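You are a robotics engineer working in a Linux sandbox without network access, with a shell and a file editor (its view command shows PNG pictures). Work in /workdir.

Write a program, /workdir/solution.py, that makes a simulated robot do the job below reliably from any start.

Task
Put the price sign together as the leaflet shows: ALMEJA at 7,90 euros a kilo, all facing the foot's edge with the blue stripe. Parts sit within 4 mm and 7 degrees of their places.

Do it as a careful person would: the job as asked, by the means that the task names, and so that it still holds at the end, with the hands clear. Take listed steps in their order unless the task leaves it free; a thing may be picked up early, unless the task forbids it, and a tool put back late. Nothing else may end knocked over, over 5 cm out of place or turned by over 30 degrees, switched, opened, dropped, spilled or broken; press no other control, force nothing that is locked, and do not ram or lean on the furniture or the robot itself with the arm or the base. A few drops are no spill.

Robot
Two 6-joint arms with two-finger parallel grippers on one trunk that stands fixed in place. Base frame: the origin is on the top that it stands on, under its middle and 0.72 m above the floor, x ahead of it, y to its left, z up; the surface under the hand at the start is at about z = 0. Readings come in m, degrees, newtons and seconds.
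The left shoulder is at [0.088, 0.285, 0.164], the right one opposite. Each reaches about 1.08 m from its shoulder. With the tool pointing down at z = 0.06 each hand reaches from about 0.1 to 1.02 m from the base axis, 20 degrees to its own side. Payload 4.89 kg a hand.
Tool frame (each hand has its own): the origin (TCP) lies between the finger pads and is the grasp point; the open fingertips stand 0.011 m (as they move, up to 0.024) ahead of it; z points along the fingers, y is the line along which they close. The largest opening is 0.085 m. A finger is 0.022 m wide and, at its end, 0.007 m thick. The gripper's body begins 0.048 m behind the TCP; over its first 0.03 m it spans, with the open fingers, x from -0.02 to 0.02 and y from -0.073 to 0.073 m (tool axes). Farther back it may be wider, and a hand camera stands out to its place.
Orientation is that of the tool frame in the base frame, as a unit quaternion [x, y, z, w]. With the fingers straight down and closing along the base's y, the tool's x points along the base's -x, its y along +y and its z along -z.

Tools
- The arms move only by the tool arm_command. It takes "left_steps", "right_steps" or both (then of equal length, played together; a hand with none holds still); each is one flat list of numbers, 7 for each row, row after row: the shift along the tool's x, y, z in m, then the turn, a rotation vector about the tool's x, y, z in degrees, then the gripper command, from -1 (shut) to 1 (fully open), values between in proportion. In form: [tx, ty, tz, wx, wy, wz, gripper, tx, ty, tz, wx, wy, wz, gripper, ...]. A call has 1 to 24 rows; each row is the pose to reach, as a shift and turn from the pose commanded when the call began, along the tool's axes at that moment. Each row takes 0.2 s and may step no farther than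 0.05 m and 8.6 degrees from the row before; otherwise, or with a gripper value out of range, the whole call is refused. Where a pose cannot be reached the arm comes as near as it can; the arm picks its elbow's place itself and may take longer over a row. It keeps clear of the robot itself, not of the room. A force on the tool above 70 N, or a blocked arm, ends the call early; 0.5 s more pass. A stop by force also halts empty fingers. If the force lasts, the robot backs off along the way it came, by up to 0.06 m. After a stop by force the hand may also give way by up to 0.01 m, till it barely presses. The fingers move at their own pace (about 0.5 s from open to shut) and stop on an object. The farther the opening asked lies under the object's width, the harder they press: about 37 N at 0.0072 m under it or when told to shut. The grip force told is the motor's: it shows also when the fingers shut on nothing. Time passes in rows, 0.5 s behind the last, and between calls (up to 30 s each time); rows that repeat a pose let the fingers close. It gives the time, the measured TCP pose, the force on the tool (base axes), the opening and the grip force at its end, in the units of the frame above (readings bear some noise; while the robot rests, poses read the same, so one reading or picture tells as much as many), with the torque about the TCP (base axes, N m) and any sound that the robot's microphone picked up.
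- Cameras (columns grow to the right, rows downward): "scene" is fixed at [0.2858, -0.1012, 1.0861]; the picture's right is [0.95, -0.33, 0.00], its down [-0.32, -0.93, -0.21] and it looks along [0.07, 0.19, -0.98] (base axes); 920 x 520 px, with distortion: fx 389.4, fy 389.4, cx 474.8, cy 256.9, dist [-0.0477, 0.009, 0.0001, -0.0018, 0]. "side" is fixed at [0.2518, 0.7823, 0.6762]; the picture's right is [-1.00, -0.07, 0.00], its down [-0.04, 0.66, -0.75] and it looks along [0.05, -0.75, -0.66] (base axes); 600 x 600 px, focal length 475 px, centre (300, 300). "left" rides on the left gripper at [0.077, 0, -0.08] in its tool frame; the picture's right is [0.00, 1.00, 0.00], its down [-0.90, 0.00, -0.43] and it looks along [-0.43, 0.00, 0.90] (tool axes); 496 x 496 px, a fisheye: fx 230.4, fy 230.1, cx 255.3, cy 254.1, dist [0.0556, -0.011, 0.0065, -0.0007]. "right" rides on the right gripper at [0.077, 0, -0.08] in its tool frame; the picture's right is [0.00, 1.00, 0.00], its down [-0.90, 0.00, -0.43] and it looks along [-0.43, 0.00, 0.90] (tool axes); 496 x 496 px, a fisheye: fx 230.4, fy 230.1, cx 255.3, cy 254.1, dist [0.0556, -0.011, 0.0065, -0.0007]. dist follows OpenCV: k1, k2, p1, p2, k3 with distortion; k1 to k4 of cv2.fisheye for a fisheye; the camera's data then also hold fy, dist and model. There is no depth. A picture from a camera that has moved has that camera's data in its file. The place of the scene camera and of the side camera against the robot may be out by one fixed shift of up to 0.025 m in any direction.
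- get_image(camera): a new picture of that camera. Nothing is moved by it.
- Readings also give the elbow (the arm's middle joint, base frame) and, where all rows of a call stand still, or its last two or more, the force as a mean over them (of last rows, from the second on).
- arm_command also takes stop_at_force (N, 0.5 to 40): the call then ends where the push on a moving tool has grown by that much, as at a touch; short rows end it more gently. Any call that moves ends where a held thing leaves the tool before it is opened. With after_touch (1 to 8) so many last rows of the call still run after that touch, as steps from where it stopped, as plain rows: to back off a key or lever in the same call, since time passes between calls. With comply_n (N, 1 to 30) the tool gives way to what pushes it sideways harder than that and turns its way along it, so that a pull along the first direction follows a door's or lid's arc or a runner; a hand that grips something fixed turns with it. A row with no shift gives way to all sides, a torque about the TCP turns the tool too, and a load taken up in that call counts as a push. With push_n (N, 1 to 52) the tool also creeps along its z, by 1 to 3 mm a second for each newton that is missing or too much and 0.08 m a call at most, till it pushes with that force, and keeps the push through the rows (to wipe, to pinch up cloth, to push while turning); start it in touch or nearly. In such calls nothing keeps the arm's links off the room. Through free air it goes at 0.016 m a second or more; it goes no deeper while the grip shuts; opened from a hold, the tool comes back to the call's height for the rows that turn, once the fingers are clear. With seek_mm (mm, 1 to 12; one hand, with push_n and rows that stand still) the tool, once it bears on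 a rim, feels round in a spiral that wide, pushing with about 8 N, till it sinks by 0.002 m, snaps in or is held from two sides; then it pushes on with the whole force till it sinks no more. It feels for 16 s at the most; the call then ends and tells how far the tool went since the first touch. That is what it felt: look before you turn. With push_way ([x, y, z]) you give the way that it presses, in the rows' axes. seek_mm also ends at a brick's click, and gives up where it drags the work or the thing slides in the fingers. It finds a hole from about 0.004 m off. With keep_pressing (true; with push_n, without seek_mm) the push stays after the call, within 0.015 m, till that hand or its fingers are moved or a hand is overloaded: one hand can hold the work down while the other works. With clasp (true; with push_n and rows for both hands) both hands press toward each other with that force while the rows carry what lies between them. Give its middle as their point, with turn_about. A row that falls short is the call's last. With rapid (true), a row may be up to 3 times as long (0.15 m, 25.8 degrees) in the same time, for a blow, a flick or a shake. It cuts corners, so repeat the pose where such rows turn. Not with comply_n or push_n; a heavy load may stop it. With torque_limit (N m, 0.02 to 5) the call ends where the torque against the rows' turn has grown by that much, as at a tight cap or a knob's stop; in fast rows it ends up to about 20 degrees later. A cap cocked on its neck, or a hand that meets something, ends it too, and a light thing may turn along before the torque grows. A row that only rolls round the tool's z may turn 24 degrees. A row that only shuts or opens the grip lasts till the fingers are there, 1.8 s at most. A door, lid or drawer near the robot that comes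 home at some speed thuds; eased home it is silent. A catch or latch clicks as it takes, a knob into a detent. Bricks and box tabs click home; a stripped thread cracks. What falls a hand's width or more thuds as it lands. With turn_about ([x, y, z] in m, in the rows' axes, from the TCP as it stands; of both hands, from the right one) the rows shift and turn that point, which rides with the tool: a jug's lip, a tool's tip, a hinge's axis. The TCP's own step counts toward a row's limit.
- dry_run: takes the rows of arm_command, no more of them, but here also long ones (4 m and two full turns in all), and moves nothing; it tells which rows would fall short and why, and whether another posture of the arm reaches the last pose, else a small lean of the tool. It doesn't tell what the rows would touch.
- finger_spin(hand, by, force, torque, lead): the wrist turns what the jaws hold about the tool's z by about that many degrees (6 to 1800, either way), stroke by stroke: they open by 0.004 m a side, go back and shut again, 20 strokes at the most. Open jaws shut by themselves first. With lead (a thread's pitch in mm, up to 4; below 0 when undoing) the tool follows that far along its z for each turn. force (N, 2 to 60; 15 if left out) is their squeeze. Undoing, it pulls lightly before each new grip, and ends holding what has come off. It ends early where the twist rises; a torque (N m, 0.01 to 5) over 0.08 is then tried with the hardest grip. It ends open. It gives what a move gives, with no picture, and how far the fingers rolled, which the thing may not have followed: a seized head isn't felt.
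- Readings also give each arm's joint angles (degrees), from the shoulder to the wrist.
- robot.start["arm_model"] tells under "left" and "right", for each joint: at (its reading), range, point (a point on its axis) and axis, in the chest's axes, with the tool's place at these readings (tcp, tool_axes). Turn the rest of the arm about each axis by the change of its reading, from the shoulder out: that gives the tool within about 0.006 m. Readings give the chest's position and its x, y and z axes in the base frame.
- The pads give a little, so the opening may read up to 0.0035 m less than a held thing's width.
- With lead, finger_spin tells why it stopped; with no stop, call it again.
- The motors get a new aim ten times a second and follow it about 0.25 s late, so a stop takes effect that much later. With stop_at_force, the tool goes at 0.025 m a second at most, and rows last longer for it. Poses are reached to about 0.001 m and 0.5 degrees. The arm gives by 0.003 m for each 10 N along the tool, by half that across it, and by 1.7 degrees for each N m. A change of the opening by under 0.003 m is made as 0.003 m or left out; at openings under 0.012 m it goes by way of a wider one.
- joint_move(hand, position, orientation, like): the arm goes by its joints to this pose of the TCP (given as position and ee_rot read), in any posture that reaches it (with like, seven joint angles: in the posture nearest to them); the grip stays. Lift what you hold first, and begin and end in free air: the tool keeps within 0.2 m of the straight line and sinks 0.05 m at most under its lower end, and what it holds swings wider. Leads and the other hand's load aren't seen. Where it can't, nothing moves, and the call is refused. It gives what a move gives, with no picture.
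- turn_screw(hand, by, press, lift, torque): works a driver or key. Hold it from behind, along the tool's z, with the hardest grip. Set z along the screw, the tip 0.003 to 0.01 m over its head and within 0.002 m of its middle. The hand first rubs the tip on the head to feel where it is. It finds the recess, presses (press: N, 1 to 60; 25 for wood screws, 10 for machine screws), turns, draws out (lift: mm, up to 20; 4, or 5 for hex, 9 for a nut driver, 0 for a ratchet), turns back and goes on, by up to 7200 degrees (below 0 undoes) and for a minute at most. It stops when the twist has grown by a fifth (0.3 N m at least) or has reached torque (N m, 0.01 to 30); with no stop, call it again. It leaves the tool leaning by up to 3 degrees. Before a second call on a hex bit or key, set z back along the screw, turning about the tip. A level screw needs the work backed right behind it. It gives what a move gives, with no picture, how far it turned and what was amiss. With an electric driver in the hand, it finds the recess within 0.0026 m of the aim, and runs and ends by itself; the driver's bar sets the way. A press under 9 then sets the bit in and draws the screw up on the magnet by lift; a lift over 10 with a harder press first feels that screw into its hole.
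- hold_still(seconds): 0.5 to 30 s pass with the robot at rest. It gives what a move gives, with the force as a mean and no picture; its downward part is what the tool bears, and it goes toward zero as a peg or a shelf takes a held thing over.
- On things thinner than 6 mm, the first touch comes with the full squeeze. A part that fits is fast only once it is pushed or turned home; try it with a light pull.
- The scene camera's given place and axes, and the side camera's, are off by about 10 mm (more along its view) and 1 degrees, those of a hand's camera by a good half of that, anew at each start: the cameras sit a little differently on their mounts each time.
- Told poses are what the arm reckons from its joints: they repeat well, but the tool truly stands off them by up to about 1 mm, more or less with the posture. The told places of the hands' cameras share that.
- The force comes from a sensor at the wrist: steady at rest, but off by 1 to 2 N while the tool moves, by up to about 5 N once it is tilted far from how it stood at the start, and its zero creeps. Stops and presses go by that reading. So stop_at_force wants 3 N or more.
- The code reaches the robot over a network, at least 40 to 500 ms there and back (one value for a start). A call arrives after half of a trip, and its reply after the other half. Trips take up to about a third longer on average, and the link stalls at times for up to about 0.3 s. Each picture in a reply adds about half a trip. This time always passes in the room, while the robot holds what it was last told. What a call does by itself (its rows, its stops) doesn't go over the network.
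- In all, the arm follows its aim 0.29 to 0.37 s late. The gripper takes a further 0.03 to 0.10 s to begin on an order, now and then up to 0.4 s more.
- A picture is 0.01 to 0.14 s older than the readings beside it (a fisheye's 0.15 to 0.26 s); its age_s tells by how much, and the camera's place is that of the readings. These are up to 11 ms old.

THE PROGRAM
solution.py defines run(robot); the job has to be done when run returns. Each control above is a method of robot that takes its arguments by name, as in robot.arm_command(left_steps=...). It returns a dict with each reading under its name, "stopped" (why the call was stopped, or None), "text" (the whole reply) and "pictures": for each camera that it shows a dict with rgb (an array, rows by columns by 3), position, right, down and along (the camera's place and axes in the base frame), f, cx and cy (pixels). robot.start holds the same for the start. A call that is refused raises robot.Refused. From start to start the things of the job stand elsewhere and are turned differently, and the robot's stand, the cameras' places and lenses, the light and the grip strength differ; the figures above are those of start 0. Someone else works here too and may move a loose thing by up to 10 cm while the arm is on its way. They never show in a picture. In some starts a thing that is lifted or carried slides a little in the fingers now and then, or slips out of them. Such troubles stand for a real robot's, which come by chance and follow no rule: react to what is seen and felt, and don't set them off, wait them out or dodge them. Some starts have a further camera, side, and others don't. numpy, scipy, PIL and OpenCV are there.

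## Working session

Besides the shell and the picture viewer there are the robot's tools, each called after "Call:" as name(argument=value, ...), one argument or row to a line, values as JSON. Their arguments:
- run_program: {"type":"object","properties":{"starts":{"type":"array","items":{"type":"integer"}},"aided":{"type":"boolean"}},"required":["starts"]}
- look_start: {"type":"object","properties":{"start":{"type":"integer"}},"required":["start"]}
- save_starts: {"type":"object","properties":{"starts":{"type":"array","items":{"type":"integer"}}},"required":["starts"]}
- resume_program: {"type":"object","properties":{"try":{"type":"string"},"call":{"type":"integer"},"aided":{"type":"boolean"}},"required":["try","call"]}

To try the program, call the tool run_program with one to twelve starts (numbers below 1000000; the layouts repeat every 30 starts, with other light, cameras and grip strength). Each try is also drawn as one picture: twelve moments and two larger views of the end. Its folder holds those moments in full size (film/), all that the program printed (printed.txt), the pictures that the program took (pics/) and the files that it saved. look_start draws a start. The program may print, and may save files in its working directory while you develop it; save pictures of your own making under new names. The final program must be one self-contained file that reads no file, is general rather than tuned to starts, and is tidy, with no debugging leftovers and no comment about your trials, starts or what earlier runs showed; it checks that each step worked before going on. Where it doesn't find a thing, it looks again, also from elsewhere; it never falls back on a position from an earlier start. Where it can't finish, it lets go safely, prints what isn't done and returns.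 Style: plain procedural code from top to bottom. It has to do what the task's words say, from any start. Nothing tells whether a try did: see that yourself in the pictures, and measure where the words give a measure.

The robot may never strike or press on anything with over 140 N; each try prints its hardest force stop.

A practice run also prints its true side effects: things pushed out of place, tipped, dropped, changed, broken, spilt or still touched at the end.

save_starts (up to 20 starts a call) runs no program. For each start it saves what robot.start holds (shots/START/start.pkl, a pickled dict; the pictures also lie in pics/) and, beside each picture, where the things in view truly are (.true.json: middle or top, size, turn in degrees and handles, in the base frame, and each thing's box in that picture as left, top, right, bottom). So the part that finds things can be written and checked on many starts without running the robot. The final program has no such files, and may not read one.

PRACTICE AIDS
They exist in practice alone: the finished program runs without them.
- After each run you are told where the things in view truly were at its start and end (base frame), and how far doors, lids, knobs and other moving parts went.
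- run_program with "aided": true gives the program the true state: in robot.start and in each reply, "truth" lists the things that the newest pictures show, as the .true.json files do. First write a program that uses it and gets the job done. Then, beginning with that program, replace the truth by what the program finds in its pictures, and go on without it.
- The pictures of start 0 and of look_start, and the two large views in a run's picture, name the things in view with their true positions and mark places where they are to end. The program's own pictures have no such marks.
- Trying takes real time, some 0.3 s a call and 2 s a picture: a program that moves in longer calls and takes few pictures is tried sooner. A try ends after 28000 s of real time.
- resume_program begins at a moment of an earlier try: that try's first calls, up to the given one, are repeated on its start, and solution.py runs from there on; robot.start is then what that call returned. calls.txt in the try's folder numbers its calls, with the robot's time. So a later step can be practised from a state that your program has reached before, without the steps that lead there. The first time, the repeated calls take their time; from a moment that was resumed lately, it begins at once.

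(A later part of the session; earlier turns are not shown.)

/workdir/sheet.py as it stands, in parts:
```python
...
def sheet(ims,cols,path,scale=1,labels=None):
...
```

```bash
cd /workdir && cat src/b_arm.py && cat src/c_move.py && cat tmp/collect.py
```

```text
# ---------------------------------------------------------------- the robot
# The left arm is the mirror image of the right one. Bodies are sets of balls: rows of x, y, z, radius.

MIRROR = {"left": np.diag([1.0, -1, 1, 1]), "right": np.eye(4)}
SHOULDER = np.array([0.06, -0.42, 0.164])
UPPER_ARM, FOREARM, WRIST_OFFSET, WRIST_LINK, TOOL_LENGTH = 0.425, 0.392, 0.134, 0.100, 0.242
JOINT_LOW = np.radians([-120, -85, 12, -55, 22, -168])
JOINT_HIGH = np.radians([120, 100, 158, 262, 158, 168])
FULL_OPENING = 0.085
CAMERA_ON_TOOL = pose((0.077, 0, -0.08), np.array([[0, 1, 0], [-0.9023, 0, -0.431], [-0.431, 0, 0.9023]]).T)
TOOL_DOWN = turn("y", 180)


def arm_frames(q):
    """Of the right arm: the sideways direction, the elbow, the three wrist points and the tool's pose."""
    ahead, side = np.array([np.cos(q[0]), np.sin(q[0]), 0]), np.array([-np.sin(q[0]), np.cos(q[0]), 0])
    upper, fore, wrist = (np.sin(a) * ahead + np.cos(a) * UP for a in (q[1], q[1] + q[2], q[1] + q[2] - q[3]))
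    link = np.cross(side, wrist)
    elbow = SHOULDER + UPPER_ARM * upper
    first = elbow + FOREARM * fore
    second = first + WRIST_OFFSET * side
    third = second + WRIST_LINK * link
    z = np.cos(q[4]) * side - np.sin(q[4]) * wrist
    x = -np.cos(q[5]) * link - np.sin(q[5]) * np.cross(z, link)
    return side, elbow, first, second, third, pose(third + TOOL_LENGTH * z, np.c_[x, np.cross(z, x), z])


def tool_at(hand, q):
    return MIRROR[hand] @ arm_frames(q)[-1] @ MIRROR[hand]


def joints_for(hand, tool):
    """The joint angles that give this tool pose, or None if it is out of reach."""
    T = MIRROR[hand] @ tool @ MIRROR[hand]
    x, z = T[:3, 0], T[:3, 2]
    third = T[:3, 3] - TOOL_LENGTH * z - SHOULDER
    radius = np.hypot(third[0], third[1])
    if radius < WRIST_OFFSET + 0.03:
        return None
    swing = np.arctan2(third[1], third[0]) - np.arcsin(WRIST_OFFSET / radius)
    ahead, side = np.array([np.cos(swing), np.sin(swing), 0]), np.array([-np.sin(swing), np.cos(swing), 0])
    pitch = np.arctan2(-z @ ahead, -z[2])
    link = np.cos(pitch) * ahead - np.sin(pitch) * UP
    first = third - WRIST_LINK * link
    out, high = first @ ahead, first[2]
    bend = np.arccos(np.clip((out ** 2 + high ** 2 - UPPER_ARM ** 2 - FOREARM ** 2) / (2 * UPPER_ARM * FOREARM), -1, 1))
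    lift = np.arctan2(out, high) - np.arctan2(FOREARM * np.sin(bend), UPPER_ARM + FOREARM * np.cos(bend))
    q = np.array([swing, lift, bend, lift + bend - pitch, np.arccos(np.clip(z @ side, -1, 1)),
                  np.arctan2(np.cross(x, link) @ z, -link @ x)])
    return q if np.all((q > JOINT_LOW) & (q < JOINT_HIGH)) else None


def rod(start, end, radius, count):
    return np.c_[np.linspace(start, end, count), np.full(count, radius)]


def moved(T, balls):
    return np.c_[apply(T, balls[:, :3]), balls[:, 3]]


def arm_balls(hand, q):
    """The arm from its shoulder to its flange."""
    side, elbow, first, second, third, tool = arm_frames(q)
    link, z = (third - second) / WRIST_LINK, tool[:3, 2]
    return moved(MIRROR[hand], np.vstack([
        rod(SHOULDER + 0.05 * side, SHOULDER + 0.165 * side, 0.062, 5),
        rod(SHOULDER + 0.138 * side, elbow + 0.138 * side, 0.056, 11),
        rod(elbow - 0.005 * side, elbow + 0.165 * side, 0.064, 5),
        rod(elbow + 0.007 * side, first + 0.007 * side, 0.047, 11),
        rod(first - 0.02 * side, second, 0.047, 6),
        rod(second - 0.03 * link, third, 0.047, 5),
        rod(third - 0.03 * z, third + 0.085 * z, 0.045, 5)]))


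SHOULDER_END, UPPER_ARM_END, FOREARM_END, ARM_END = 6, 16, 32, 48      # rows of arm_balls
BASE_BALLS = {hand: moved(MIRROR[hand], np.vstack([rod(SHOULDER * [1, 1, 0], SHOULDER * [1, 1, 0.3], 0.078, 2),
                                                   rod(SHOULDER * [1, 1, 0.6], SHOULDER * [1, 1, 1.15], 0.066, 3)]))
              for hand in HANDS}
MAST_BALLS = np.vstack([rod((0, 0, 0), (0.005, 0, 0.1), 0.056, 4), rod((-0.02, 0, 0.14), (-0.12, 0, 0.9), 0.05, 16)])


def fingertip(opening):
    """How far the fingertips stand ahead of the TCP at this opening."""
    return np.sqrt(0.057 ** 2 - (opening / 2 - 0.0052) ** 2) - 0.0323


def gripper_balls(opening):
    """The gripper with its camera, in the tool's frame. The first PAD_BALLS make the two pads."""
    y, tip = opening / 2, fingertip(opening)
    spread = opening / FULL_OPENING
    knuckle = (0.055 + 0.010 * spread ** 0.7, -0.060 - 0.025 * spread)
    pad = np.c_[grid(np.linspace(-0.008, 0.008, 4), [y + 0.0035], tip - np.linspace(0.003, 0.034, 6)), np.full(24, 0.0035)]
    finger = np.vstack([rod((x, y + 0.007, tip - 0.012), (x, y + 0.007, tip - 0.036), 0.0065, 4) for x in (-0.003, 0.003)]
                       + [rod((x, y + 0.010, tip - 0.046), (x, 0.014, -0.075), 0.009, 5) for x in (-0.0105, 0.0105)]
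                       + [rod((x, y + 0.023, tip - 0.049), (x, *knuckle), 0.010, 5) for x in (-0.006, 0.006)])
    body = np.vstack([rod((0, -0.008, -0.068), (0, 0.008, -0.068), 0.021, 2),
                      rod((0, -0.028, -0.085), (0, 0.028, -0.085), 0.022, 3),
                      rod((0, 0, -0.118), (0, 0, -0.16), 0.041, 3),
                      rod((-0.042, 0, -0.096), (-0.042, 0, -0.108), 0.023, 2),
                      rod((0.045, 0, -0.115), (0.065, 0, -0.104), 0.012, 2),
                      [[0.083, 0, -0.094, 0.024]]])
    return np.vstack([pad, pad * [1, -1, 1, 1], finger, finger * [1, -1, 1, 1], body])


PAD_BALLS = 48


def part_balls(name):
    """Balls that fill a part, in its own frame."""
    balls = []
    for low, high in BULKS[kind_of(name)]:
        radius = np.min(high - low) / 2
        points = grid(*(np.unique(np.linspace(a + radius, b - radius, int((b - a) / 0.014) + 2).round(5))
                        for a, b in zip(low, high)))
        balls.append(np.c_[points, np.full(len(points), radius)])
    return np.vstack(balls)


def ball_gaps(a, b):
    """The gap from each of the balls a (..., 4) to the nearest of the balls b (n, 4)."""
    squared = (a[..., :3] ** 2).sum(-1)[..., None] + (b[:, :3] ** 2).sum(-1) - 2 * a[..., :3] @ b[:, :3].T
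    return (np.sqrt(np.maximum(squared, 0)) - b[:, 3]).min(-1) - a[..., 3]


# ---------------------------------------------------------------- moving
# The cell holds what is known: the robot's readings, where the things are, and what each hand holds.

class Trouble(Exception):
    """A step did not work as planned."""


def new_cell(robot):
    cell = SimpleNamespace(robot=robot, things={}, held={}, tool={}, joints={}, width={},
                           grip={hand: FULL_OPENING for hand in HANDS}, mount={hand: np.eye(4) for hand in HANDS},
                           random=np.random.default_rng(0))
    take_readings(cell, robot.start)
    return cell


def take_readings(cell, reply):
    for hand in HANDS:
        cell.tool[hand] = pose(reply[f"{hand}_position"], Rotation.from_quat(reply[f"{hand}_ee_rot"]).as_matrix())
        cell.joints[hand] = np.radians(np.delete(reply[f"{hand}_joint angles"], 2))
        cell.width[hand] = max(reply[f"{hand}_gripper_width"], 0.0)
    for hand, (name, in_tool) in cell.held.items():
        cell.things[name] = cell.tool[hand] @ in_tool
    return reply


def play(cell, hand, path, **options):
    """Takes the tool through these poses, a row each. Tells whether a call was stopped early."""
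    for first in range(0, len(path), 24):
        rows = []
        for T in path[first:first + 24]:
            twist = to_twist(inv(cell.tool[hand]) @ T)
            rows += [*twist[:3], *np.degrees(twist[3:]), 2 * cell.grip[hand] / FULL_OPENING - 1]
        reply = take_readings(cell, cell.robot.arm_command(**{f"{hand}_steps": [float(v) for v in rows]}, **options))
        if reply["stopped"]:
            return True
    return False


def line(start, end, fractions):
    twist = to_twist(inv(start) @ end)
    return [start @ from_twist(twist * fraction) for fraction in fractions]


def eased(rows):
    """Fractions of a way that starts and ends softly, and at its fastest would take so many rows."""
    count = max(2, int(np.ceil(rows * np.pi / 2)))
    return (1 - np.cos(np.pi * np.arange(1, count + 1) / count)) / 2


def glide(cell, hand, goal, step=0.02):
    """A straight move through free air."""
    distance, angle = apart(cell.tool[hand], goal)
    if play(cell, hand, line(cell.tool[hand], goal, eased(max(distance / step, angle / 5))) + [goal]):
        raise Trouble(f"the {hand} hand was stopped on its way")


def feel(cell, hand, goal, step, force):
    """A slow straight move that ends at a touch. Returns how far short of the goal it ended."""
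    count = int(apart(cell.tool[hand], goal)[0] / step) + 1
    play(cell, hand, line(cell.tool[hand], goal, np.arange(1, count + 1) / count), stop_at_force=force)
    return apart(cell.tool[hand], goal)[0]


def set_grip(cell, hand, opening):
    cell.grip[hand] = min(opening, FULL_OPENING)
    play(cell, hand, [cell.tool[hand]] * 3)


def thing_gaps(things, balls):
    """The gap from each ball to the table or the nearest of these things."""
    gaps = balls[..., 2].copy()
    flat = balls[..., :3].reshape(-1, 3)
    low, high = flat.min(0), flat.max(0)
    for name, T in things.items():
        centre = apply(T, middle_of(name))
        if norm(centre - np.clip(centre, low, high)) < (0.4 if name == "leaflet" else 0.25):
            gaps = np.minimum(gaps, box_distance(BULKS[kind_of(name)], apply(inv(T), balls[..., :3])))
    return gaps - balls[..., 3]


def hand_balls(cell, hand):
    """The gripper and what it holds, in the tool's frame."""
    balls = gripper_balls(cell.width[hand])
    if hand in cell.held:
        name, in_tool = cell.held[hand]
        balls = np.vstack([balls, moved(in_tool, part_balls(name))])
    return balls


def body_balls(hand, q, carried):
    return np.vstack([arm_balls(hand, q), moved(tool_at(hand, q), carried)])


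def without(things, *names):
    return {name: T for name, T in things.items() if name not in names}


def arm_gaps(hand, configurations, carried, things, other_arm):
    """For each configuration, each ball's gap to the things, the table and the rest of the robot."""
    balls = np.array([body_balls(hand, q, carried) for q in configurations])
    gaps = np.minimum(thing_gaps(things, balls), ball_gaps(balls, np.vstack([MAST_BALLS, BASE_BALLS[OTHER[hand]], other_arm])))
    for row, own in zip(gaps, balls):
        near_end = np.vstack([own[:UPPER_ARM_END], BASE_BALLS[hand]])
        row[FOREARM_END:] = np.minimum(row[FOREARM_END:], ball_gaps(own[FOREARM_END:], near_end))
        row[ARM_END:] = np.minimum(row[ARM_END:], ball_gaps(own[ARM_END:], own[UPPER_ARM_END:FOREARM_END]))
    # The shoulder only swings in a level plane, so it needs less room than the rest.
    gaps[:, :SHOULDER_END] += 0.017
    return gaps


def gaps_now(cell, hand, configurations):
    """The same, as things stand."""
    other = OTHER[hand]
    things = without(cell.things, *(name for name, _ in cell.held.values()))
    return arm_gaps(hand, configurations, hand_balls(cell, hand), things,
                    body_balls(other, cell.joints[other], hand_balls(cell, other)))


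def joint_rows(hand, start, end):
    """Configurations from one to another, close enough together to be rows."""
    tools = [tool_at(hand, q) for q in np.linspace(start, end, 9)]
    rows = 8 * max(max(d / 0.042, a / 7.5) for d, a in map(apart, tools, tools[1:]))
    return [start + (end - start) * fraction for fraction in eased(rows)]


def find_route(cell, hand, goal):
    """Configurations that lead clear of everything to the goal configuration, or None."""
    start = cell.joints[hand]
    needed = np.minimum(0.02, gaps_now(cell, hand, [start, goal]).min(0) - 0.002)

    def raised(q, height):
        T = tool_at(hand, q)
        higher = joints_for(hand, shift(z=height - T[2, 3]) @ T) if T[2, 3] < height - 0.01 else None
        return [] if higher is None else [higher]

    near = apart(tool_at(hand, start), tool_at(hand, goal))[0] < 0.1
    detours = [raised(start, height) + raised(goal, height) for height in ([0] if near else []) + [0.22, 0.3, 0.38]]
    for spread in np.linspace(0.15, 0.8, 80):
        via = np.clip((start + goal) / 2 + cell.random.normal(0, spread, 6), JOINT_LOW, JOINT_HIGH)
        height = cell.random.choice([0, 0.22, 0.3])
        if 0.2 < tool_at(hand, via)[2, 3] < 0.6 and tool_at(hand, via)[0, 3] > 0.1:
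            detours.append(raised(start, height) + [via] + raised(goal, height))
    for detour in detours:
        corners = [start, *detour, goal]
        route = [q for a, b in zip(corners, corners[1:]) for q in joint_rows(hand, a, b)]
        dense = route + [(a + b) / 2 for a, b in zip(route, route[1:])]
        if all(np.all(gaps_now(cell, hand, dense[k::4]) > needed) for k in range(min(4, len(dense)))):
            return route
    return None


def travel(cell, hand, goal):
    """Takes the tool to this pose, round whatever is in the way."""
    q = joints_for(hand, goal)
    if q is not None and np.abs(q - cell.joints[hand]).max() < 0.004:
        return
    route = None if q is None else find_route(cell, hand, q)
    if route is None:
        raise Trouble(f"no free way for the {hand} hand")
    stopped = play(cell, hand, [tool_at(hand, q) for q in route] + [goal] * 2)
    distance, angle = apart(cell.tool[hand], goal)
    if stopped or distance > 0.006 or angle > 3:
        raise Trouble(f"the {hand} hand did not arrive")


PARKS = [np.radians([swing, -10, 100, 90, 90, 0]) for swing in (-20, -55, -90, 10)]


def park(cell, hand, q=PARKS[0]):
    travel(cell, hand, tool_at(hand, q))

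import pickle
SURVEY=[shift(x,y,0.32)@turn('z',yaw)@TOOL_DOWN for x,y,yaw in((0.44,-0.33,70),(0.30,-0.04,0),(0.27,-0.12,-100),(0.42,-0.36,-55))]
def run(robot):
    cell=new_cell(robot); log=[]
    for hand in HANDS:
        glide(cell,hand,shift(z=max(0,0.34-cell.tool[hand][2,3]))@cell.tool[hand])
    park(cell,'left')
    for hand in HANDS[::-1]:
        for T in SURVEY:
            travel(cell,hand,MIRROR[hand]@T@MIRROR[hand])
            r=robot.get_image(camera=hand)
            log.append(dict(hand=hand,cam=r['pictures'][hand],tool=dict(cell.tool),joints=dict(cell.joints),width=dict(cell.width),truth=r['truth']))
        park(cell,hand)
    pickle.dump(log,open('survey.pkl','wb'))
```

```bash
cd /workdir && cat fitdev.py && cat sheet.py && cat fake.py && cat lib_cam.py
```

```text
import numpy as np, cv2, pickle
from scipy.spatial.transform import Rotation as Rot
from scipy.optimize import least_squares
from scipy.ndimage import map_coordinates
def se3(v):
    T=np.eye(4); T[:3,:3]=Rot.from_rotvec(v[3:]).as_matrix(); T[:3,3]=v[:3]; return T
def tf(T,P): return P@T[:3,:3].T+T[:3,3]
def cam_T(c):
    T=np.eye(4); R=np.c_[c['right'],c['down'],c['along']]; u,_,vt=np.linalg.svd(R); T[:3,:3]=u@vt; T[:3,3]=c['position']; return T
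def proj(c,Tc,P):
    Q=(P-Tc[:3,3])@Tc[:3,:3]; d=c['dist']
    r=np.hypot(Q[:,0],Q[:,1]); th=np.arctan2(r,Q[:,2]); t2=th*th
    s=th*(1+t2*(d[0]+t2*(d[1]+t2*(d[2]+t2*d[3]))))/np.maximum(r,1e-12)
    return np.c_[c['cx']+c['f']*Q[:,0]*s,c['cy']+c['fy']*Q[:,1]*s]
def inside(B,P):
    return ((P[:,None]>B[None,:,0])&(P[:,None]<B[None,:,1])).all(2).any(1)
def samples(B,paint=0,sp=0.003):
    """B (n,2,3) lo/hi; the last `paint` boxes are paint"""
    out=[]
    S=B[:len(B)-paint]
    for i,b in enumerate(B):
        for a in range(3):
            L=b[1,a]-b[0,a]
            if L<0.0015: continue
            n=max(1,int(L/sp)); t=(np.arange(n)+.5)/n
            u,v=(a+1)%3,(a+2)%3
            for su in (0,1):
                for sv in (0,1):
                    W=np.zeros((n,3)); W[:,a]=t; W[:,u]=su; W[:,v]=sv
                    P=b[0]+W*(b[1]-b[0]); cnt=0
                    for du in(-1,1):
                        for dv in(-1,1):
                            e=np.zeros(3); e[u]=du*1e-5; e[v]=dv*1e-5
                            cnt=cnt+inside(S,P+e)
                    ok=(cnt%2==1) if i<len(S) else (cnt==0)
                    for w in W[ok]: out.append((i,a,*w))
    out=np.array(out); return out[:,0].astype(int),out[:,1].astype(int),out[:,2:]
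def blocked(B,P,c):
    D=c-P; D=np.where(abs(D)<1e-9,1e-9,D); P=P+D/np.linalg.norm(D,axis=1)[:,None]*3e-4
    t0=(B[None,:,0]+2e-5-P[:,None])/D[:,None]; t1=(B[None,:,1]-2e-5-P[:,None])/D[:,None]
    lo=np.minimum(t0,t1).max(2); hi=np.maximum(t0,t1).min(2)
    return ((hi>np.maximum(lo,0))&(lo<1)).any(1)
def prep(c):
    im=np.sqrt(c['rgb'].astype(np.float32)/255)*255
    return cv2.GaussianBlur(im,(0,0),0.5)
def measure(im,uv,nrm,reach):
    s=np.arange(-reach-1,reach+1.01,0.5); tan=np.c_[-nrm[:,1],nrm[:,0]]
    acc=0
    for k in(-1.5,0,1.5):
        X=(uv[:,None]+s[None,:,None]*nrm[:,None]+k*tan[:,None]).astype(np.float32)
        acc=acc+cv2.remap(im,X[...,0],X[...,1],cv2.INTER_CUBIC)
    g=np.linalg.norm(acc[:,2:]-acc[:,:-2],axis=2)/3; s=s[1:-1]
    pk=(g[:,1:-1]>=g[:,:-2])&(g[:,1:-1]>g[:,2:])&(g[:,1:-1]>3)
    sc=pk*np.sqrt(g[:,1:-1])*np.exp(-0.5*(s[1:-1]/(0.6*reach))**2)
    j=sc.argmax(1)+1; i=np.arange(len(g)); a,b,c=g[i,j-1],g[i,j],g[i,j+1]
    return s[j]+0.25*(a-c)/np.minimum(a-2*b+c,-1e-6), np.where(sc.max(1)>0,b,0)
def finger_mask(uv):
    x=abs(uv[:,0]-255); return (uv[:,1]>285)&(x>60)|(uv[:,1]>385)|(np.hypot(uv[:,0]-255,uv[:,1]-254)>235)|(uv.min(1)<6)|(uv.max(1)>489)
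def joint_fit(views,models,par,free,reaches,prior={},verbose=True,mask=finger_mask):
    """models: name -> (fn(par)->boxes, paint, posefn(par,view)->T); par: dict of arrays/floats"""
    for v in views:
        if 'im' not in v: v['im']=prep(v['cam']); v['Tc']=cam_T(v['cam'])
    def unpack(x):
        p=dict(par); i=0
        for k in free:
            n=np.size(par[k]); p[k]=x[i:i+n] if np.ndim(par[k]) else x[i]; i+=n
        return p
    def camT(v,p): return v['Tc']@se3(p['cal_'+v['hand']+v.get('run','')])
    for reach in reaches:
        obs=[]; Bs={n:np.array(m[0](par)) for n,m in models.items()}
        sm={n:samples(Bs[n],models[n][1]) for n in models}
        for v in views:
            Tc=camT(v,par); Ts={n:m[2](par,v) for n,m in models.items()}
            for n,m in models.items():
                if Ts[n] is None: continue
                bi,ax,W=sm[n]; B=Bs[n]; P=tf(Ts[n],B[bi,0]+W*(B[bi,1]-B[bi,0])); D=Ts[n][:3,ax].T
                uv=proj(v['cam'],Tc,P); dist=np.linalg.norm(P-Tc[:3,3],axis=1); ok=~mask(uv)&(dist<0.3)
                for o in models:
                    if Ts[o] is None or not ok.any(): continue
                    I=np.linalg.inv(Ts[o]); ok[ok]&=~blocked(Bs[o][:len(Bs[o])-models[o][1]],tf(I,P[ok]),tf(I,Tc[:3,3]))
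                if ok.sum()<5: continue
                uv=uv[ok]; t=proj(v['cam'],Tc,P[ok]+D[ok]*1e-4)-uv; t/=np.linalg.norm(t,axis=1)[:,None]; nr=np.c_[-t[:,1],t[:,0]]
                off,g=measure(v['im'],uv,nr,reach); k=g>0
                obs.append((v,n,bi[ok][k],W[ok][k],uv[k]+nr[k]*off[k,None],nr[k],np.sqrt(np.minimum(g[k],25)/25)))
        x0=np.concatenate([np.atleast_1d(par[k]) for k in free]).astype(float)
        def res(x):
            p=unpack(x); Bs={n:np.array(m[0](p)) for n,m in models.items()}; R=[]; cache={}
            for v,n,bi,W,uv,nr,w in obs:
                if id(v) not in cache: cache[id(v)]=camT(v,p)
                B=Bs[n]; P=tf(models[n][2](p,v),B[bi,0]+W*(B[bi,1]-B[bi,0]))
                R.append(((proj(v['cam'],cache[id(v)],P)-uv)*nr).sum(1)*w)
            R.append((x-x0)*300)
            return np.concatenate(R)
        x=x0.copy()
        J=np.array([(res(x+1e-6*e)-res(x-0*e))/1e-6 if False else res(x+1e-6*e) for e in np.eye(len(x))]); r0=res(x); J=((J-r0)/1e-6).T
        dx=np.zeros(len(x))
        for it in range(8):
            r=r0+J@dx; w=1/(1+(r/(0.2*reach+0.1))**2); w[-len(x):]=1
            dx=-np.linalg.solve((J*w[:,None]).T@J,(J*w[:,None]).T@r0)
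        par.update(unpack(x+dx))
        if verbose: print(reach,len(r),'med',np.median(abs(r)).round(3))
    return par
def overlay(v,models,par,box=None,scale=3,gamma=0.7):
    Tc=cam_T(v['cam'])@se3(par['cal_'+v['hand']+v.get('run','')])
    im=cv2.resize((255*(v['cam']['rgb']/255.)**gamma).astype(np.uint8),None,fx=scale,fy=scale,interpolation=cv2.INTER_CUBIC)
    Bs={n:np.array(m[0](par)) for n,m in models.items()}; Ts={n:m[2](par,v) for n,m in models.items()}
    for n,m in models.items():
        if Ts[n] is None: continue
        B=Bs[n]; bi,ax,W=samples(B,m[1],0.0015); P=tf(Ts[n],B[bi,0]+W*(B[bi,1]-B[bi,0])); ok=np.ones(len(P),bool)
        for o in models:
            if Ts[o] is None: continue
            I=np.linalg.inv(Ts[o]); ok&=~blocked(Bs[o][:len(Bs[o])-models[o][1]],tf(I,P),tf(I,Tc[:3,3]))
        for u in (proj(v['cam'],Tc,P[ok])+0.5)*scale-0.5:
            cv2.circle(im,(int(u[0]*16),int(u[1]*16)),12,(0,255,0),-1,cv2.LINE_AA,4)
    if box: im=im[box[1]*scale:box[3]*scale,box[0]*scale:box[2]*scale]
    return im
def rect(v,par,T,xr,yr,res=0.0002,gamma=0.6):
    Tc=cam_T(v['cam'])@se3(par['cal_'+v['hand']+v.get('run','')])
    X,Y=np.meshgrid(np.arange(xr[0],xr[1],res),np.arange(yr[1],yr[0],-res))
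    uv=proj(v['cam'],Tc,tf(T,np.c_[X.ravel(),Y.ravel(),0*X.ravel()])).reshape(X.shape+(2,)).astype(np.float32)
    im=cv2.remap((255*(v['cam']['rgb']/255.)**gamma).astype(np.uint8),uv[...,0],uv[...,1],cv2.INTER_CUBIC)
    for x in np.arange(np.ceil(xr[0]*100),xr[1]*100):
        i=int((x/100-xr[0])/res); im[:8,i:i+1]=(255,255,0) if x else (255,0,0); im[-8:,i:i+1]=(255,255,0) if x else (255,0,0)
    for y in np.arange(np.ceil(yr[0]*100),yr[1]*100):
        i=int((yr[1]-y/100)/res); im[i:i+1,:8]=(255,255,0) if y else (255,0,0); im[i:i+1,-8:]=(255,255,0) if y else (255,0,0)
    return im
def bx(x0,x1,y0,y1,z0,z1): return [[x0,y0,z0],[x1,y1,z1]]
def sleeve(cx,cy,ix,iy,w,z0,z1):
    a,b=ix/2,iy/2
    return [bx(cx-a-w,cx+a+w,cy-b-w,cy-b,z0,z1),bx(cx-a-w,cx+a+w,cy+b,cy+b+w,z0,z1),bx(cx-a-w,cx-a,cy-b,cy+b,z0,z1),bx(cx+a,cx+a+w,cy-b,cy+b,z0,z1)]
def flat(v,z=0): return se3(np.array([v[0],v[1],z,0,0,v[2]]))
import numpy as np, cv2
def sheet(ims,cols,path,scale=1,labels=None):
    out=[]
    for i,im in enumerate(ims):
        im=cv2.resize(np.ascontiguousarray(im),None,fx=scale,fy=scale,interpolation=cv2.INTER_CUBIC if scale>1 else cv2.INTER_AREA) if scale!=1 else im.copy()
        if im.ndim==2: im=np.dstack([im]*3)
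        cv2.putText(im,str(labels[i] if labels else i),(4,18),0,0.6,(255,255,0),2)
        out.append(im)
    h=max(o.shape[0] for o in out); w=max(o.shape[1] for o in out)
    rows=(len(out)+cols-1)//cols
    W=np.zeros((rows*h,cols*w,3),np.uint8)
    for i,o in enumerate(out): W[(i//cols)*h:(i//cols)*h+o.shape[0],(i%cols)*w:(i%cols)*w+o.shape[1]]=o
    cv2.imwrite(path,W[...,::-1])
import numpy as np, pickle
from scipy.spatial.transform import Rotation as Rot
class Fake:
    """kinematic stand-in for the robot"""
    class Refused(Exception): pass
    def __init__(s,start,ns):
        s.start=pickle.load(open(f'/workdir/shots/{start}/start.pkl','rb')); s.r=dict(s.start); s.ns=ns; s.rows=0; s.calls=0; s.minz=9
    def arm_command(s,**k):
        ns=s.ns; s.calls+=1
        for h in('left','right'):
            if h+'_steps' not in k: continue
            R=np.array(k[h+'_steps']).reshape(-1,7); assert len(R)<=24; s.rows+=len(R)
            T0=ns['pose'](s.r[h+'_position'],Rot.from_quat(s.r[h+'_ee_rot']).as_matrix()); P=T0
            for r in R:
                T=T0@ns['from_twist'](np.r_[r[:3],np.radians(r[3:6])]); d,a=ns['apart'](P,T); assert d<=0.05 and a<=8.6,(d,a); P=T; s.minz=min(s.minz,T[2,3])
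            q=ns['joints_for'](h,T); assert q is not None
            s.r[h+'_position']=T[:3,3]; s.r[h+'_ee_rot']=Rot.from_matrix(T[:3,:3]).as_quat(); s.r[h+'_joint angles']=np.insert(np.degrees(q),2,0); s.r[h+'_gripper_width']=(r[6]+1)/2*0.085
        return dict(s.r)
    def get_image(s,camera): return dict(pictures={camera:None},truth=[])
import numpy as np, cv2, json, pickle, glob
def project(cam, P):
    P=np.asarray(P,float).reshape(-1,3)-np.asarray(cam['position'])
    X=P@np.asarray(cam['right']); Y=P@np.asarray(cam['down']); Z=P@np.asarray(cam['along'])
    f=cam['f']; fy=cam.get('fy',f); d=cam.get('dist')
    if cam.get('model')=='fisheye':
        r=np.hypot(X,Y); th=np.arctan2(r,Z); t2=th*th
        td=th*(1+t2*(d[0]+t2*(d[1]+t2*(d[2]+t2*d[3]))))
        s=td/np.maximum(r,1e-12)
        return np.c_[cam['cx']+f*X*s, cam['cy']+fy*Y*s]
    x=X/Z;y=Y/Z
    if d is not None:
        r2=x*x+y*y; k=1+r2*(d[0]+r2*(d[1]+r2*d[4]))
        x,y=x*k+2*d[2]*x*y+d[3]*(r2+2*x*x), y*k+d[2]*(r2+2*y*y)+2*d[3]*x*y
    return np.c_[cam['cx']+f*x, cam['cy']+fy*y]
def ortho(cam, x0,x1,y0,y1,z,res):
    xs=np.arange(x1,x0,-res); ys=np.arange(y1,y0,-res)
    X,Y=np.meshgrid(xs,ys,indexing='ij')
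    uv=project(cam,np.c_[X.ravel(),Y.ravel(),np.full(X.size,z)]).reshape(X.shape+(2,)).astype(np.float32)
    return cv2.remap(np.ascontiguousarray(cam['rgb']),uv[...,0],uv[...,1],cv2.INTER_CUBIC)
def load_start(s):
    d=pickle.load(open(f'/workdir/shots/{s}/start.pkl','rb'))
    T={}
    for f in glob.glob(f'/workdir/shots/{s}/pics/*.true.json'):
        for t in json.load(open(f))['things']: T[t['name']]=t
    return d,T
```

```bash
cd /workdir && cat > s1.py <<'E'
import pickle,sys
from sheet import sheet
s=sys.argv[1]
V=pickle.load(open(f'runs/007_start{s}/survey.pkl','rb'))
sheet([v['cam']['rgb'] for v in V],4,'tmp/s.png',0.8)
for t in V[0]['truth']: print(t)
E
python s1.py 0; ls runs/007_start0
```

```text
{'name': 'sign foot', 'centre': [0.311, 0.051, 0.02], 'size': [0.17, 0.115, 0.04], 'yaw': -175.0, 'tilt': 0, 'foot_top_z': [0.0, 0.04]}
{'name': 'sign stem', 'centre': [0.246, -0.069, 0.006], 'size': [0.024, 0.012, 0.105], 'yaw': -124.0, 'tilt': 90, 'foot_top_z': [0.0, 0.012]}
{'name': 'tile holder', 'centre': [0.208, -0.255, 0.039], 'size': [0.182, 0.048, 0.086], 'yaw': -61.0, 'tilt': 59, 'foot_top_z': [-0.012, 0.091]}
{'name': 'clam name plate', 'centre': [0.432, -0.229, 0.033], 'size': [0.17, 0.006, 0.046], 'yaw': -91.0, 'tilt': 0, 'foot_top_z': [0.01, 0.056]}
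{'name': 'seven tile', 'centre': [0.307, 0.22, 0.044], 'size': [0.041, 0.006, 0.065], 'yaw': -63.0, 'tilt': 0, 'foot_top_z': [0.012, 0.077]}
{'name': 'nine tile', 'centre': [0.383, 0.258, 0.044], 'size': [0.041, 0.006, 0.065], 'yaw': -63.0, 'tilt': 0, 'foot_top_z': [0.012, 0.077]}
{'name': 'zero tile', 'centre': [0.198, 0.248, 0.044], 'size': [0.041, 0.006, 0.065], 'yaw': -63.0, 'tilt': 0, 'foot_top_z': [0.012, 0.077]}
{'name': 'kilo tile', 'centre': [0.274, 0.286, 0.044], 'size': [0.041, 0.006, 0.065], 'yaw': -63.0, 'tilt': 0, 'foot_top_z': [0.012, 0.077]}
{'name': 'mussel name plate', 'centre': [0.347, -0.227, 0.033], 'size': [0.17, 0.006, 0.046], 'yaw': -91.0, 'tilt': 0, 'foot_top_z': [0.01, 0.056]}
{'name': 'plate block', 'centre': [0.337, -0.227, 0.02], 'size': [0.2, 0.25, 0.04], 'yaw': -91.0, 'tilt': 0, 'foot_top_z': [0.0, 0.04]}
{'name': 'two tile', 'centre': [0.35, 0.324, 0.044], 'size': [0.041, 0.006, 0.065], 'yaw': -63.0, 'tilt': 0, 'foot_top_z': [0.012, 0.077]}
{'name': 'leaflet', 'centre': [0.575, 0.195, 0.133], 'size': [0.42, 0.193, 0.265], 'yaw': -102.0, 'tilt': 0, 'foot_top_z': [0.0, 0.265]}
{'name': 'tile block', 'centre': [0.29, 0.253, 0.011], 'size': [0.14, 0.22, 0.021], 'yaw': -63.0, 'tilt': 0, 'foot_top_z': [0.0, 0.021]}
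calls.txt
film
film.png
pics
printed.txt
solution.py
survey.pkl
```

View /workdir/tmp/s.png

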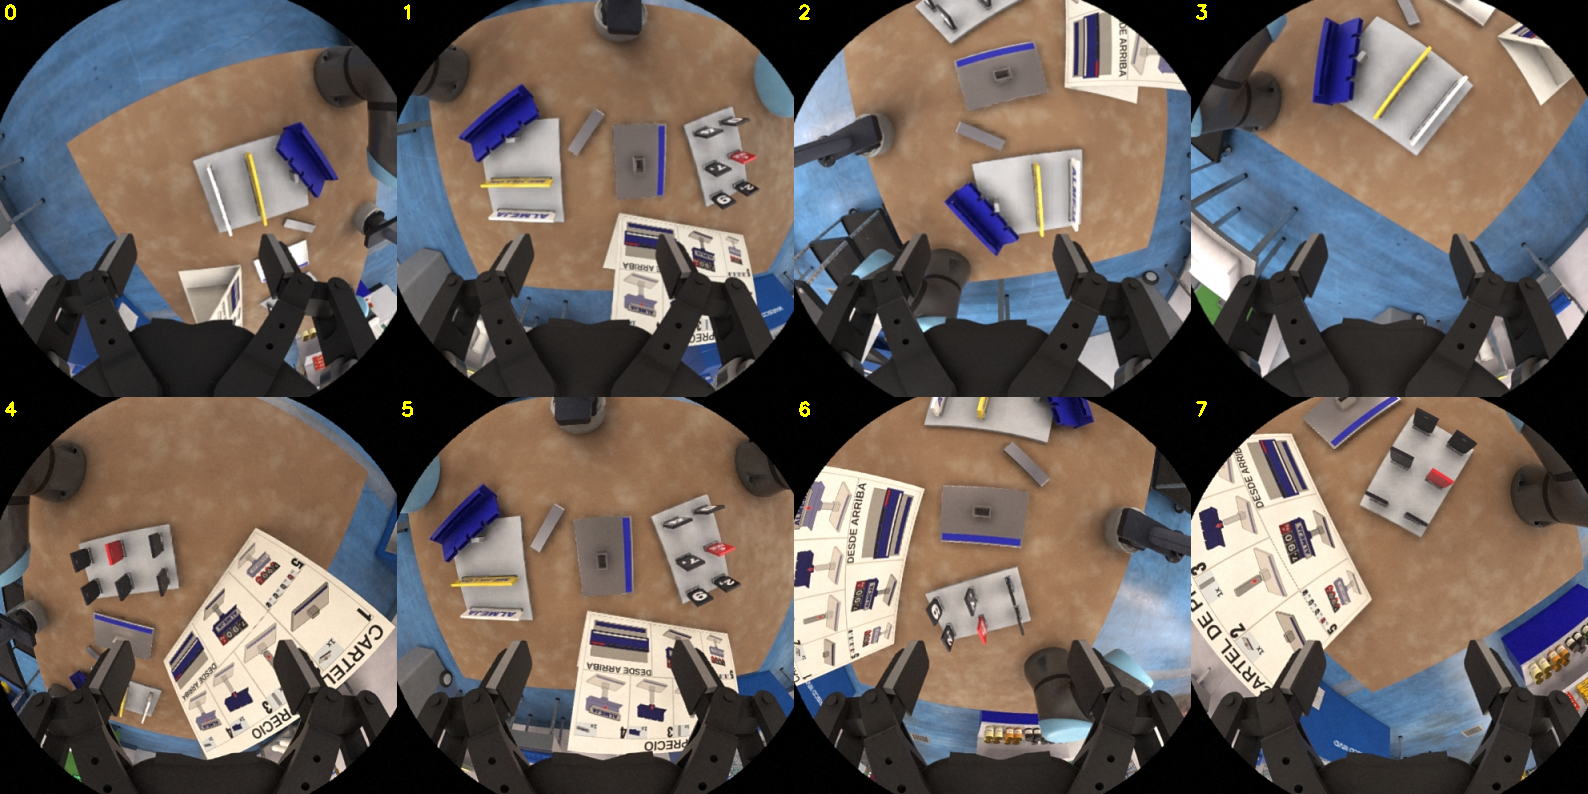

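```bash
cd /workdir && cat > s2.py <<'E'
import pickle,sys
from sheet import sheet
S=[1,2,3,4,8,10,11,13,19,20,25,0]
ims=[pickle.load(open(f'runs/007_start{s}/survey.pkl','rb'))[1]['cam']['rgb'][20:380] for s in S]
sheet(ims,4,'tmp/s.png',0.9,S)
E
python s2.py
```

```text
(no output)
```

View /workdir/tmp/s.png

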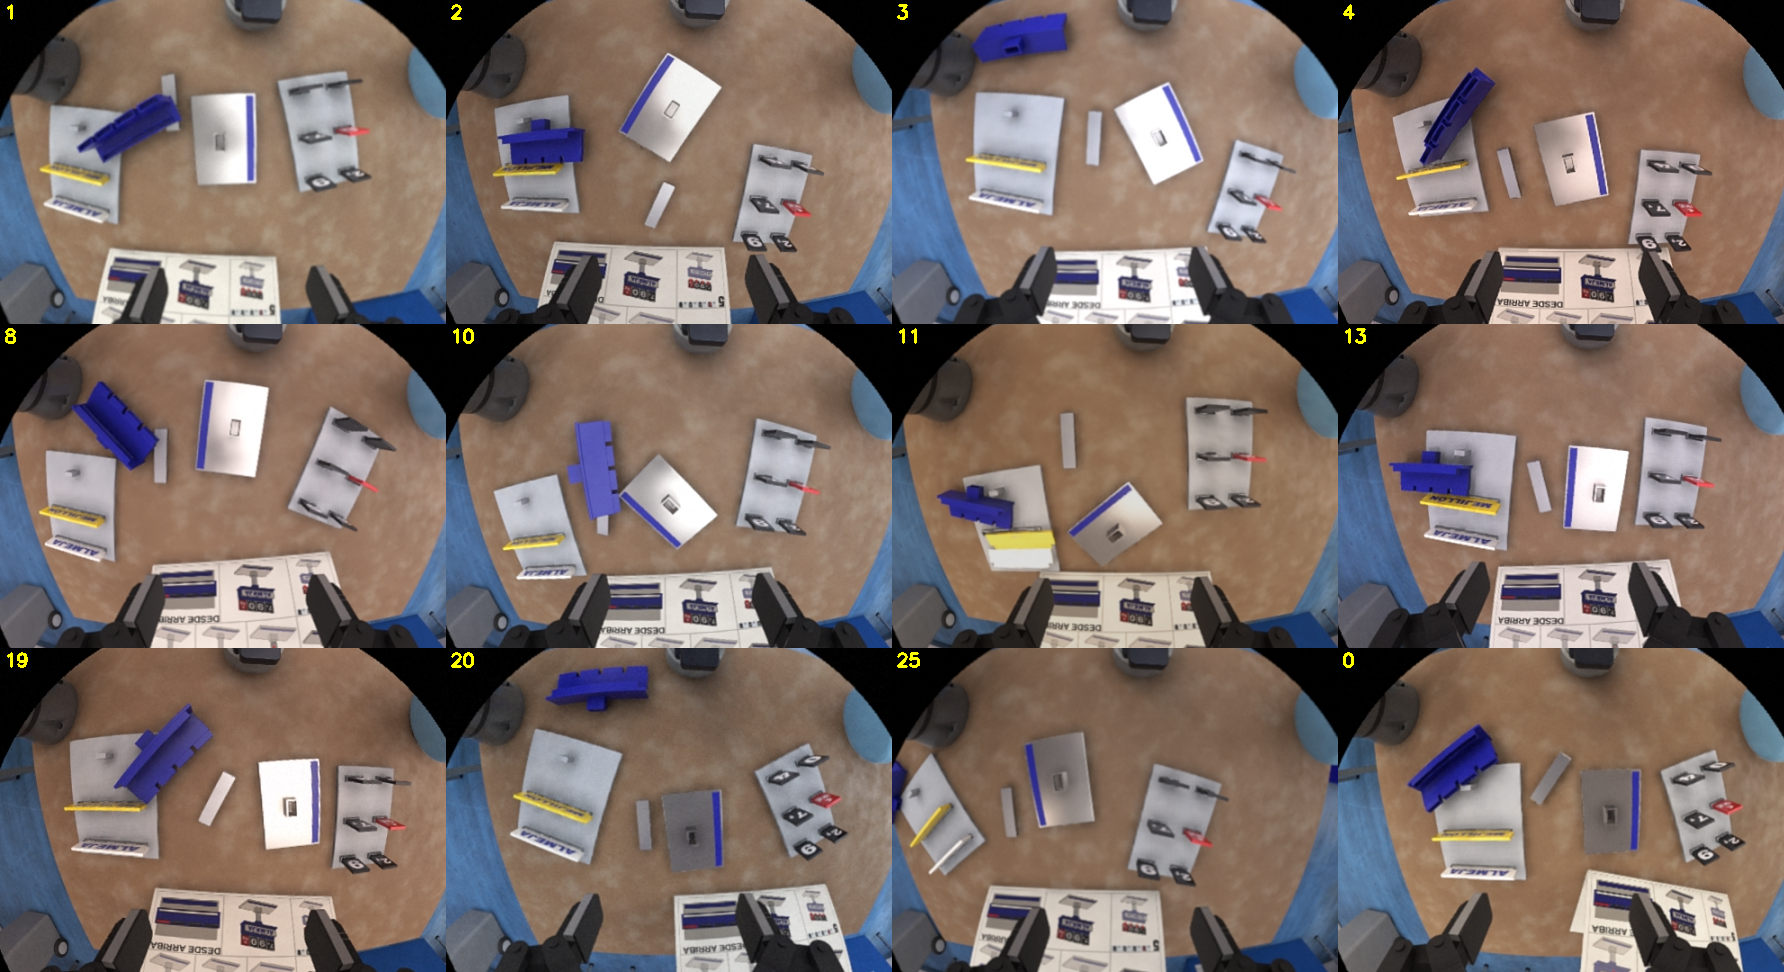

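```bash
cd /workdir && cat > s3.py <<'E'
import pickle,sys,numpy as np,cv2
from sheet import sheet
S=[0,1,2,3,4,8,10,11,13,19,20,25]
H=np.zeros((400,400,3));N=np.zeros((400,400)); H2=np.zeros((400,400,3));N2=np.zeros((400,400))
for s in S:
    V=pickle.load(open(f'runs/007_start{s}/survey.pkl','rb'))
    out=[]
    for v in V:
        im=cv2.GaussianBlur(v['cam']['rgb'].astype(np.float32),(0,0),0.8)[40:300,100:400]
        L=np.log(im+8).reshape(-1,3); a=L[:,0]-L[:,2]; b=L[:,1]-(L[:,0]+L[:,2])/2; l=L.max(1)
        t=(a>0.2)&(a<0.8)&(abs(b)<0.12)&(l>4.3)
        out.append(np.median(im.reshape(-1,3)[t],0))
        i=np.clip((200+a*90).astype(int),0,399); j=np.clip((200-b*180).astype(int),0,399); k=np.clip((400-(l-2)*105).astype(int),0,399)
        np.add.at(H,(j,i),im.reshape(-1,3)); np.add.at(N,(j,i),1); np.add.at(H2,(k,i),im.reshape(-1,3)); np.add.at(N2,(k,i),1)
    print(s,np.mean(out[:4],0).round(),np.std(out[:4],0).round(),np.mean(out[4:],0).round())
ims=[]
for H,N in((H,N),(H2,N2)):
    im=np.where(N[...,None]>15,H/np.maximum(N,1)[...,None],(0,90,0)).astype(np.uint8); im[::2,200]=255; ims.append(im)
    d=(np.clip(np.log(N+1)/10,0,1)*255).astype(np.uint8); d[::2,200]=255; d[::8,20::45]=255; ims.append(d)
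sheet(ims,4,'tmp/s.png',1)
E
python s3.py
```

```text
0 [154. 119.  91.] [9. 7. 6.] [149. 113.  84.]
1 [142. 116.  94.] [9. 7. 6.] [144. 118.  95.]
2 [141. 114.  95.] [10.  8.  8.] [147. 119.  99.]
3 [160. 132. 112.] [4. 3. 3.] [155. 127. 108.]
4 [147. 108.  85.] [5. 4. 3.] [149. 111.  87.]
8 [152. 118.  96.] [7. 6. 5.] [149. 120. 101.]
10 [136. 111.  92.] [7. 6. 5.] [153. 120. 101.]
11 [139. 107.  80.] [4. 4. 3.] [156. 119.  89.]
13 [145. 113.  94.] [9. 7. 6.] [141. 109.  91.]
19 [140. 105.  83.] [5. 4. 3.] [135. 105.  86.]
20 [127. 104.  86.] [7. 6. 5.] [132. 109.  90.]
25 [129. 103.  83.] [3. 2. 1.] [133. 110.  91.]
```

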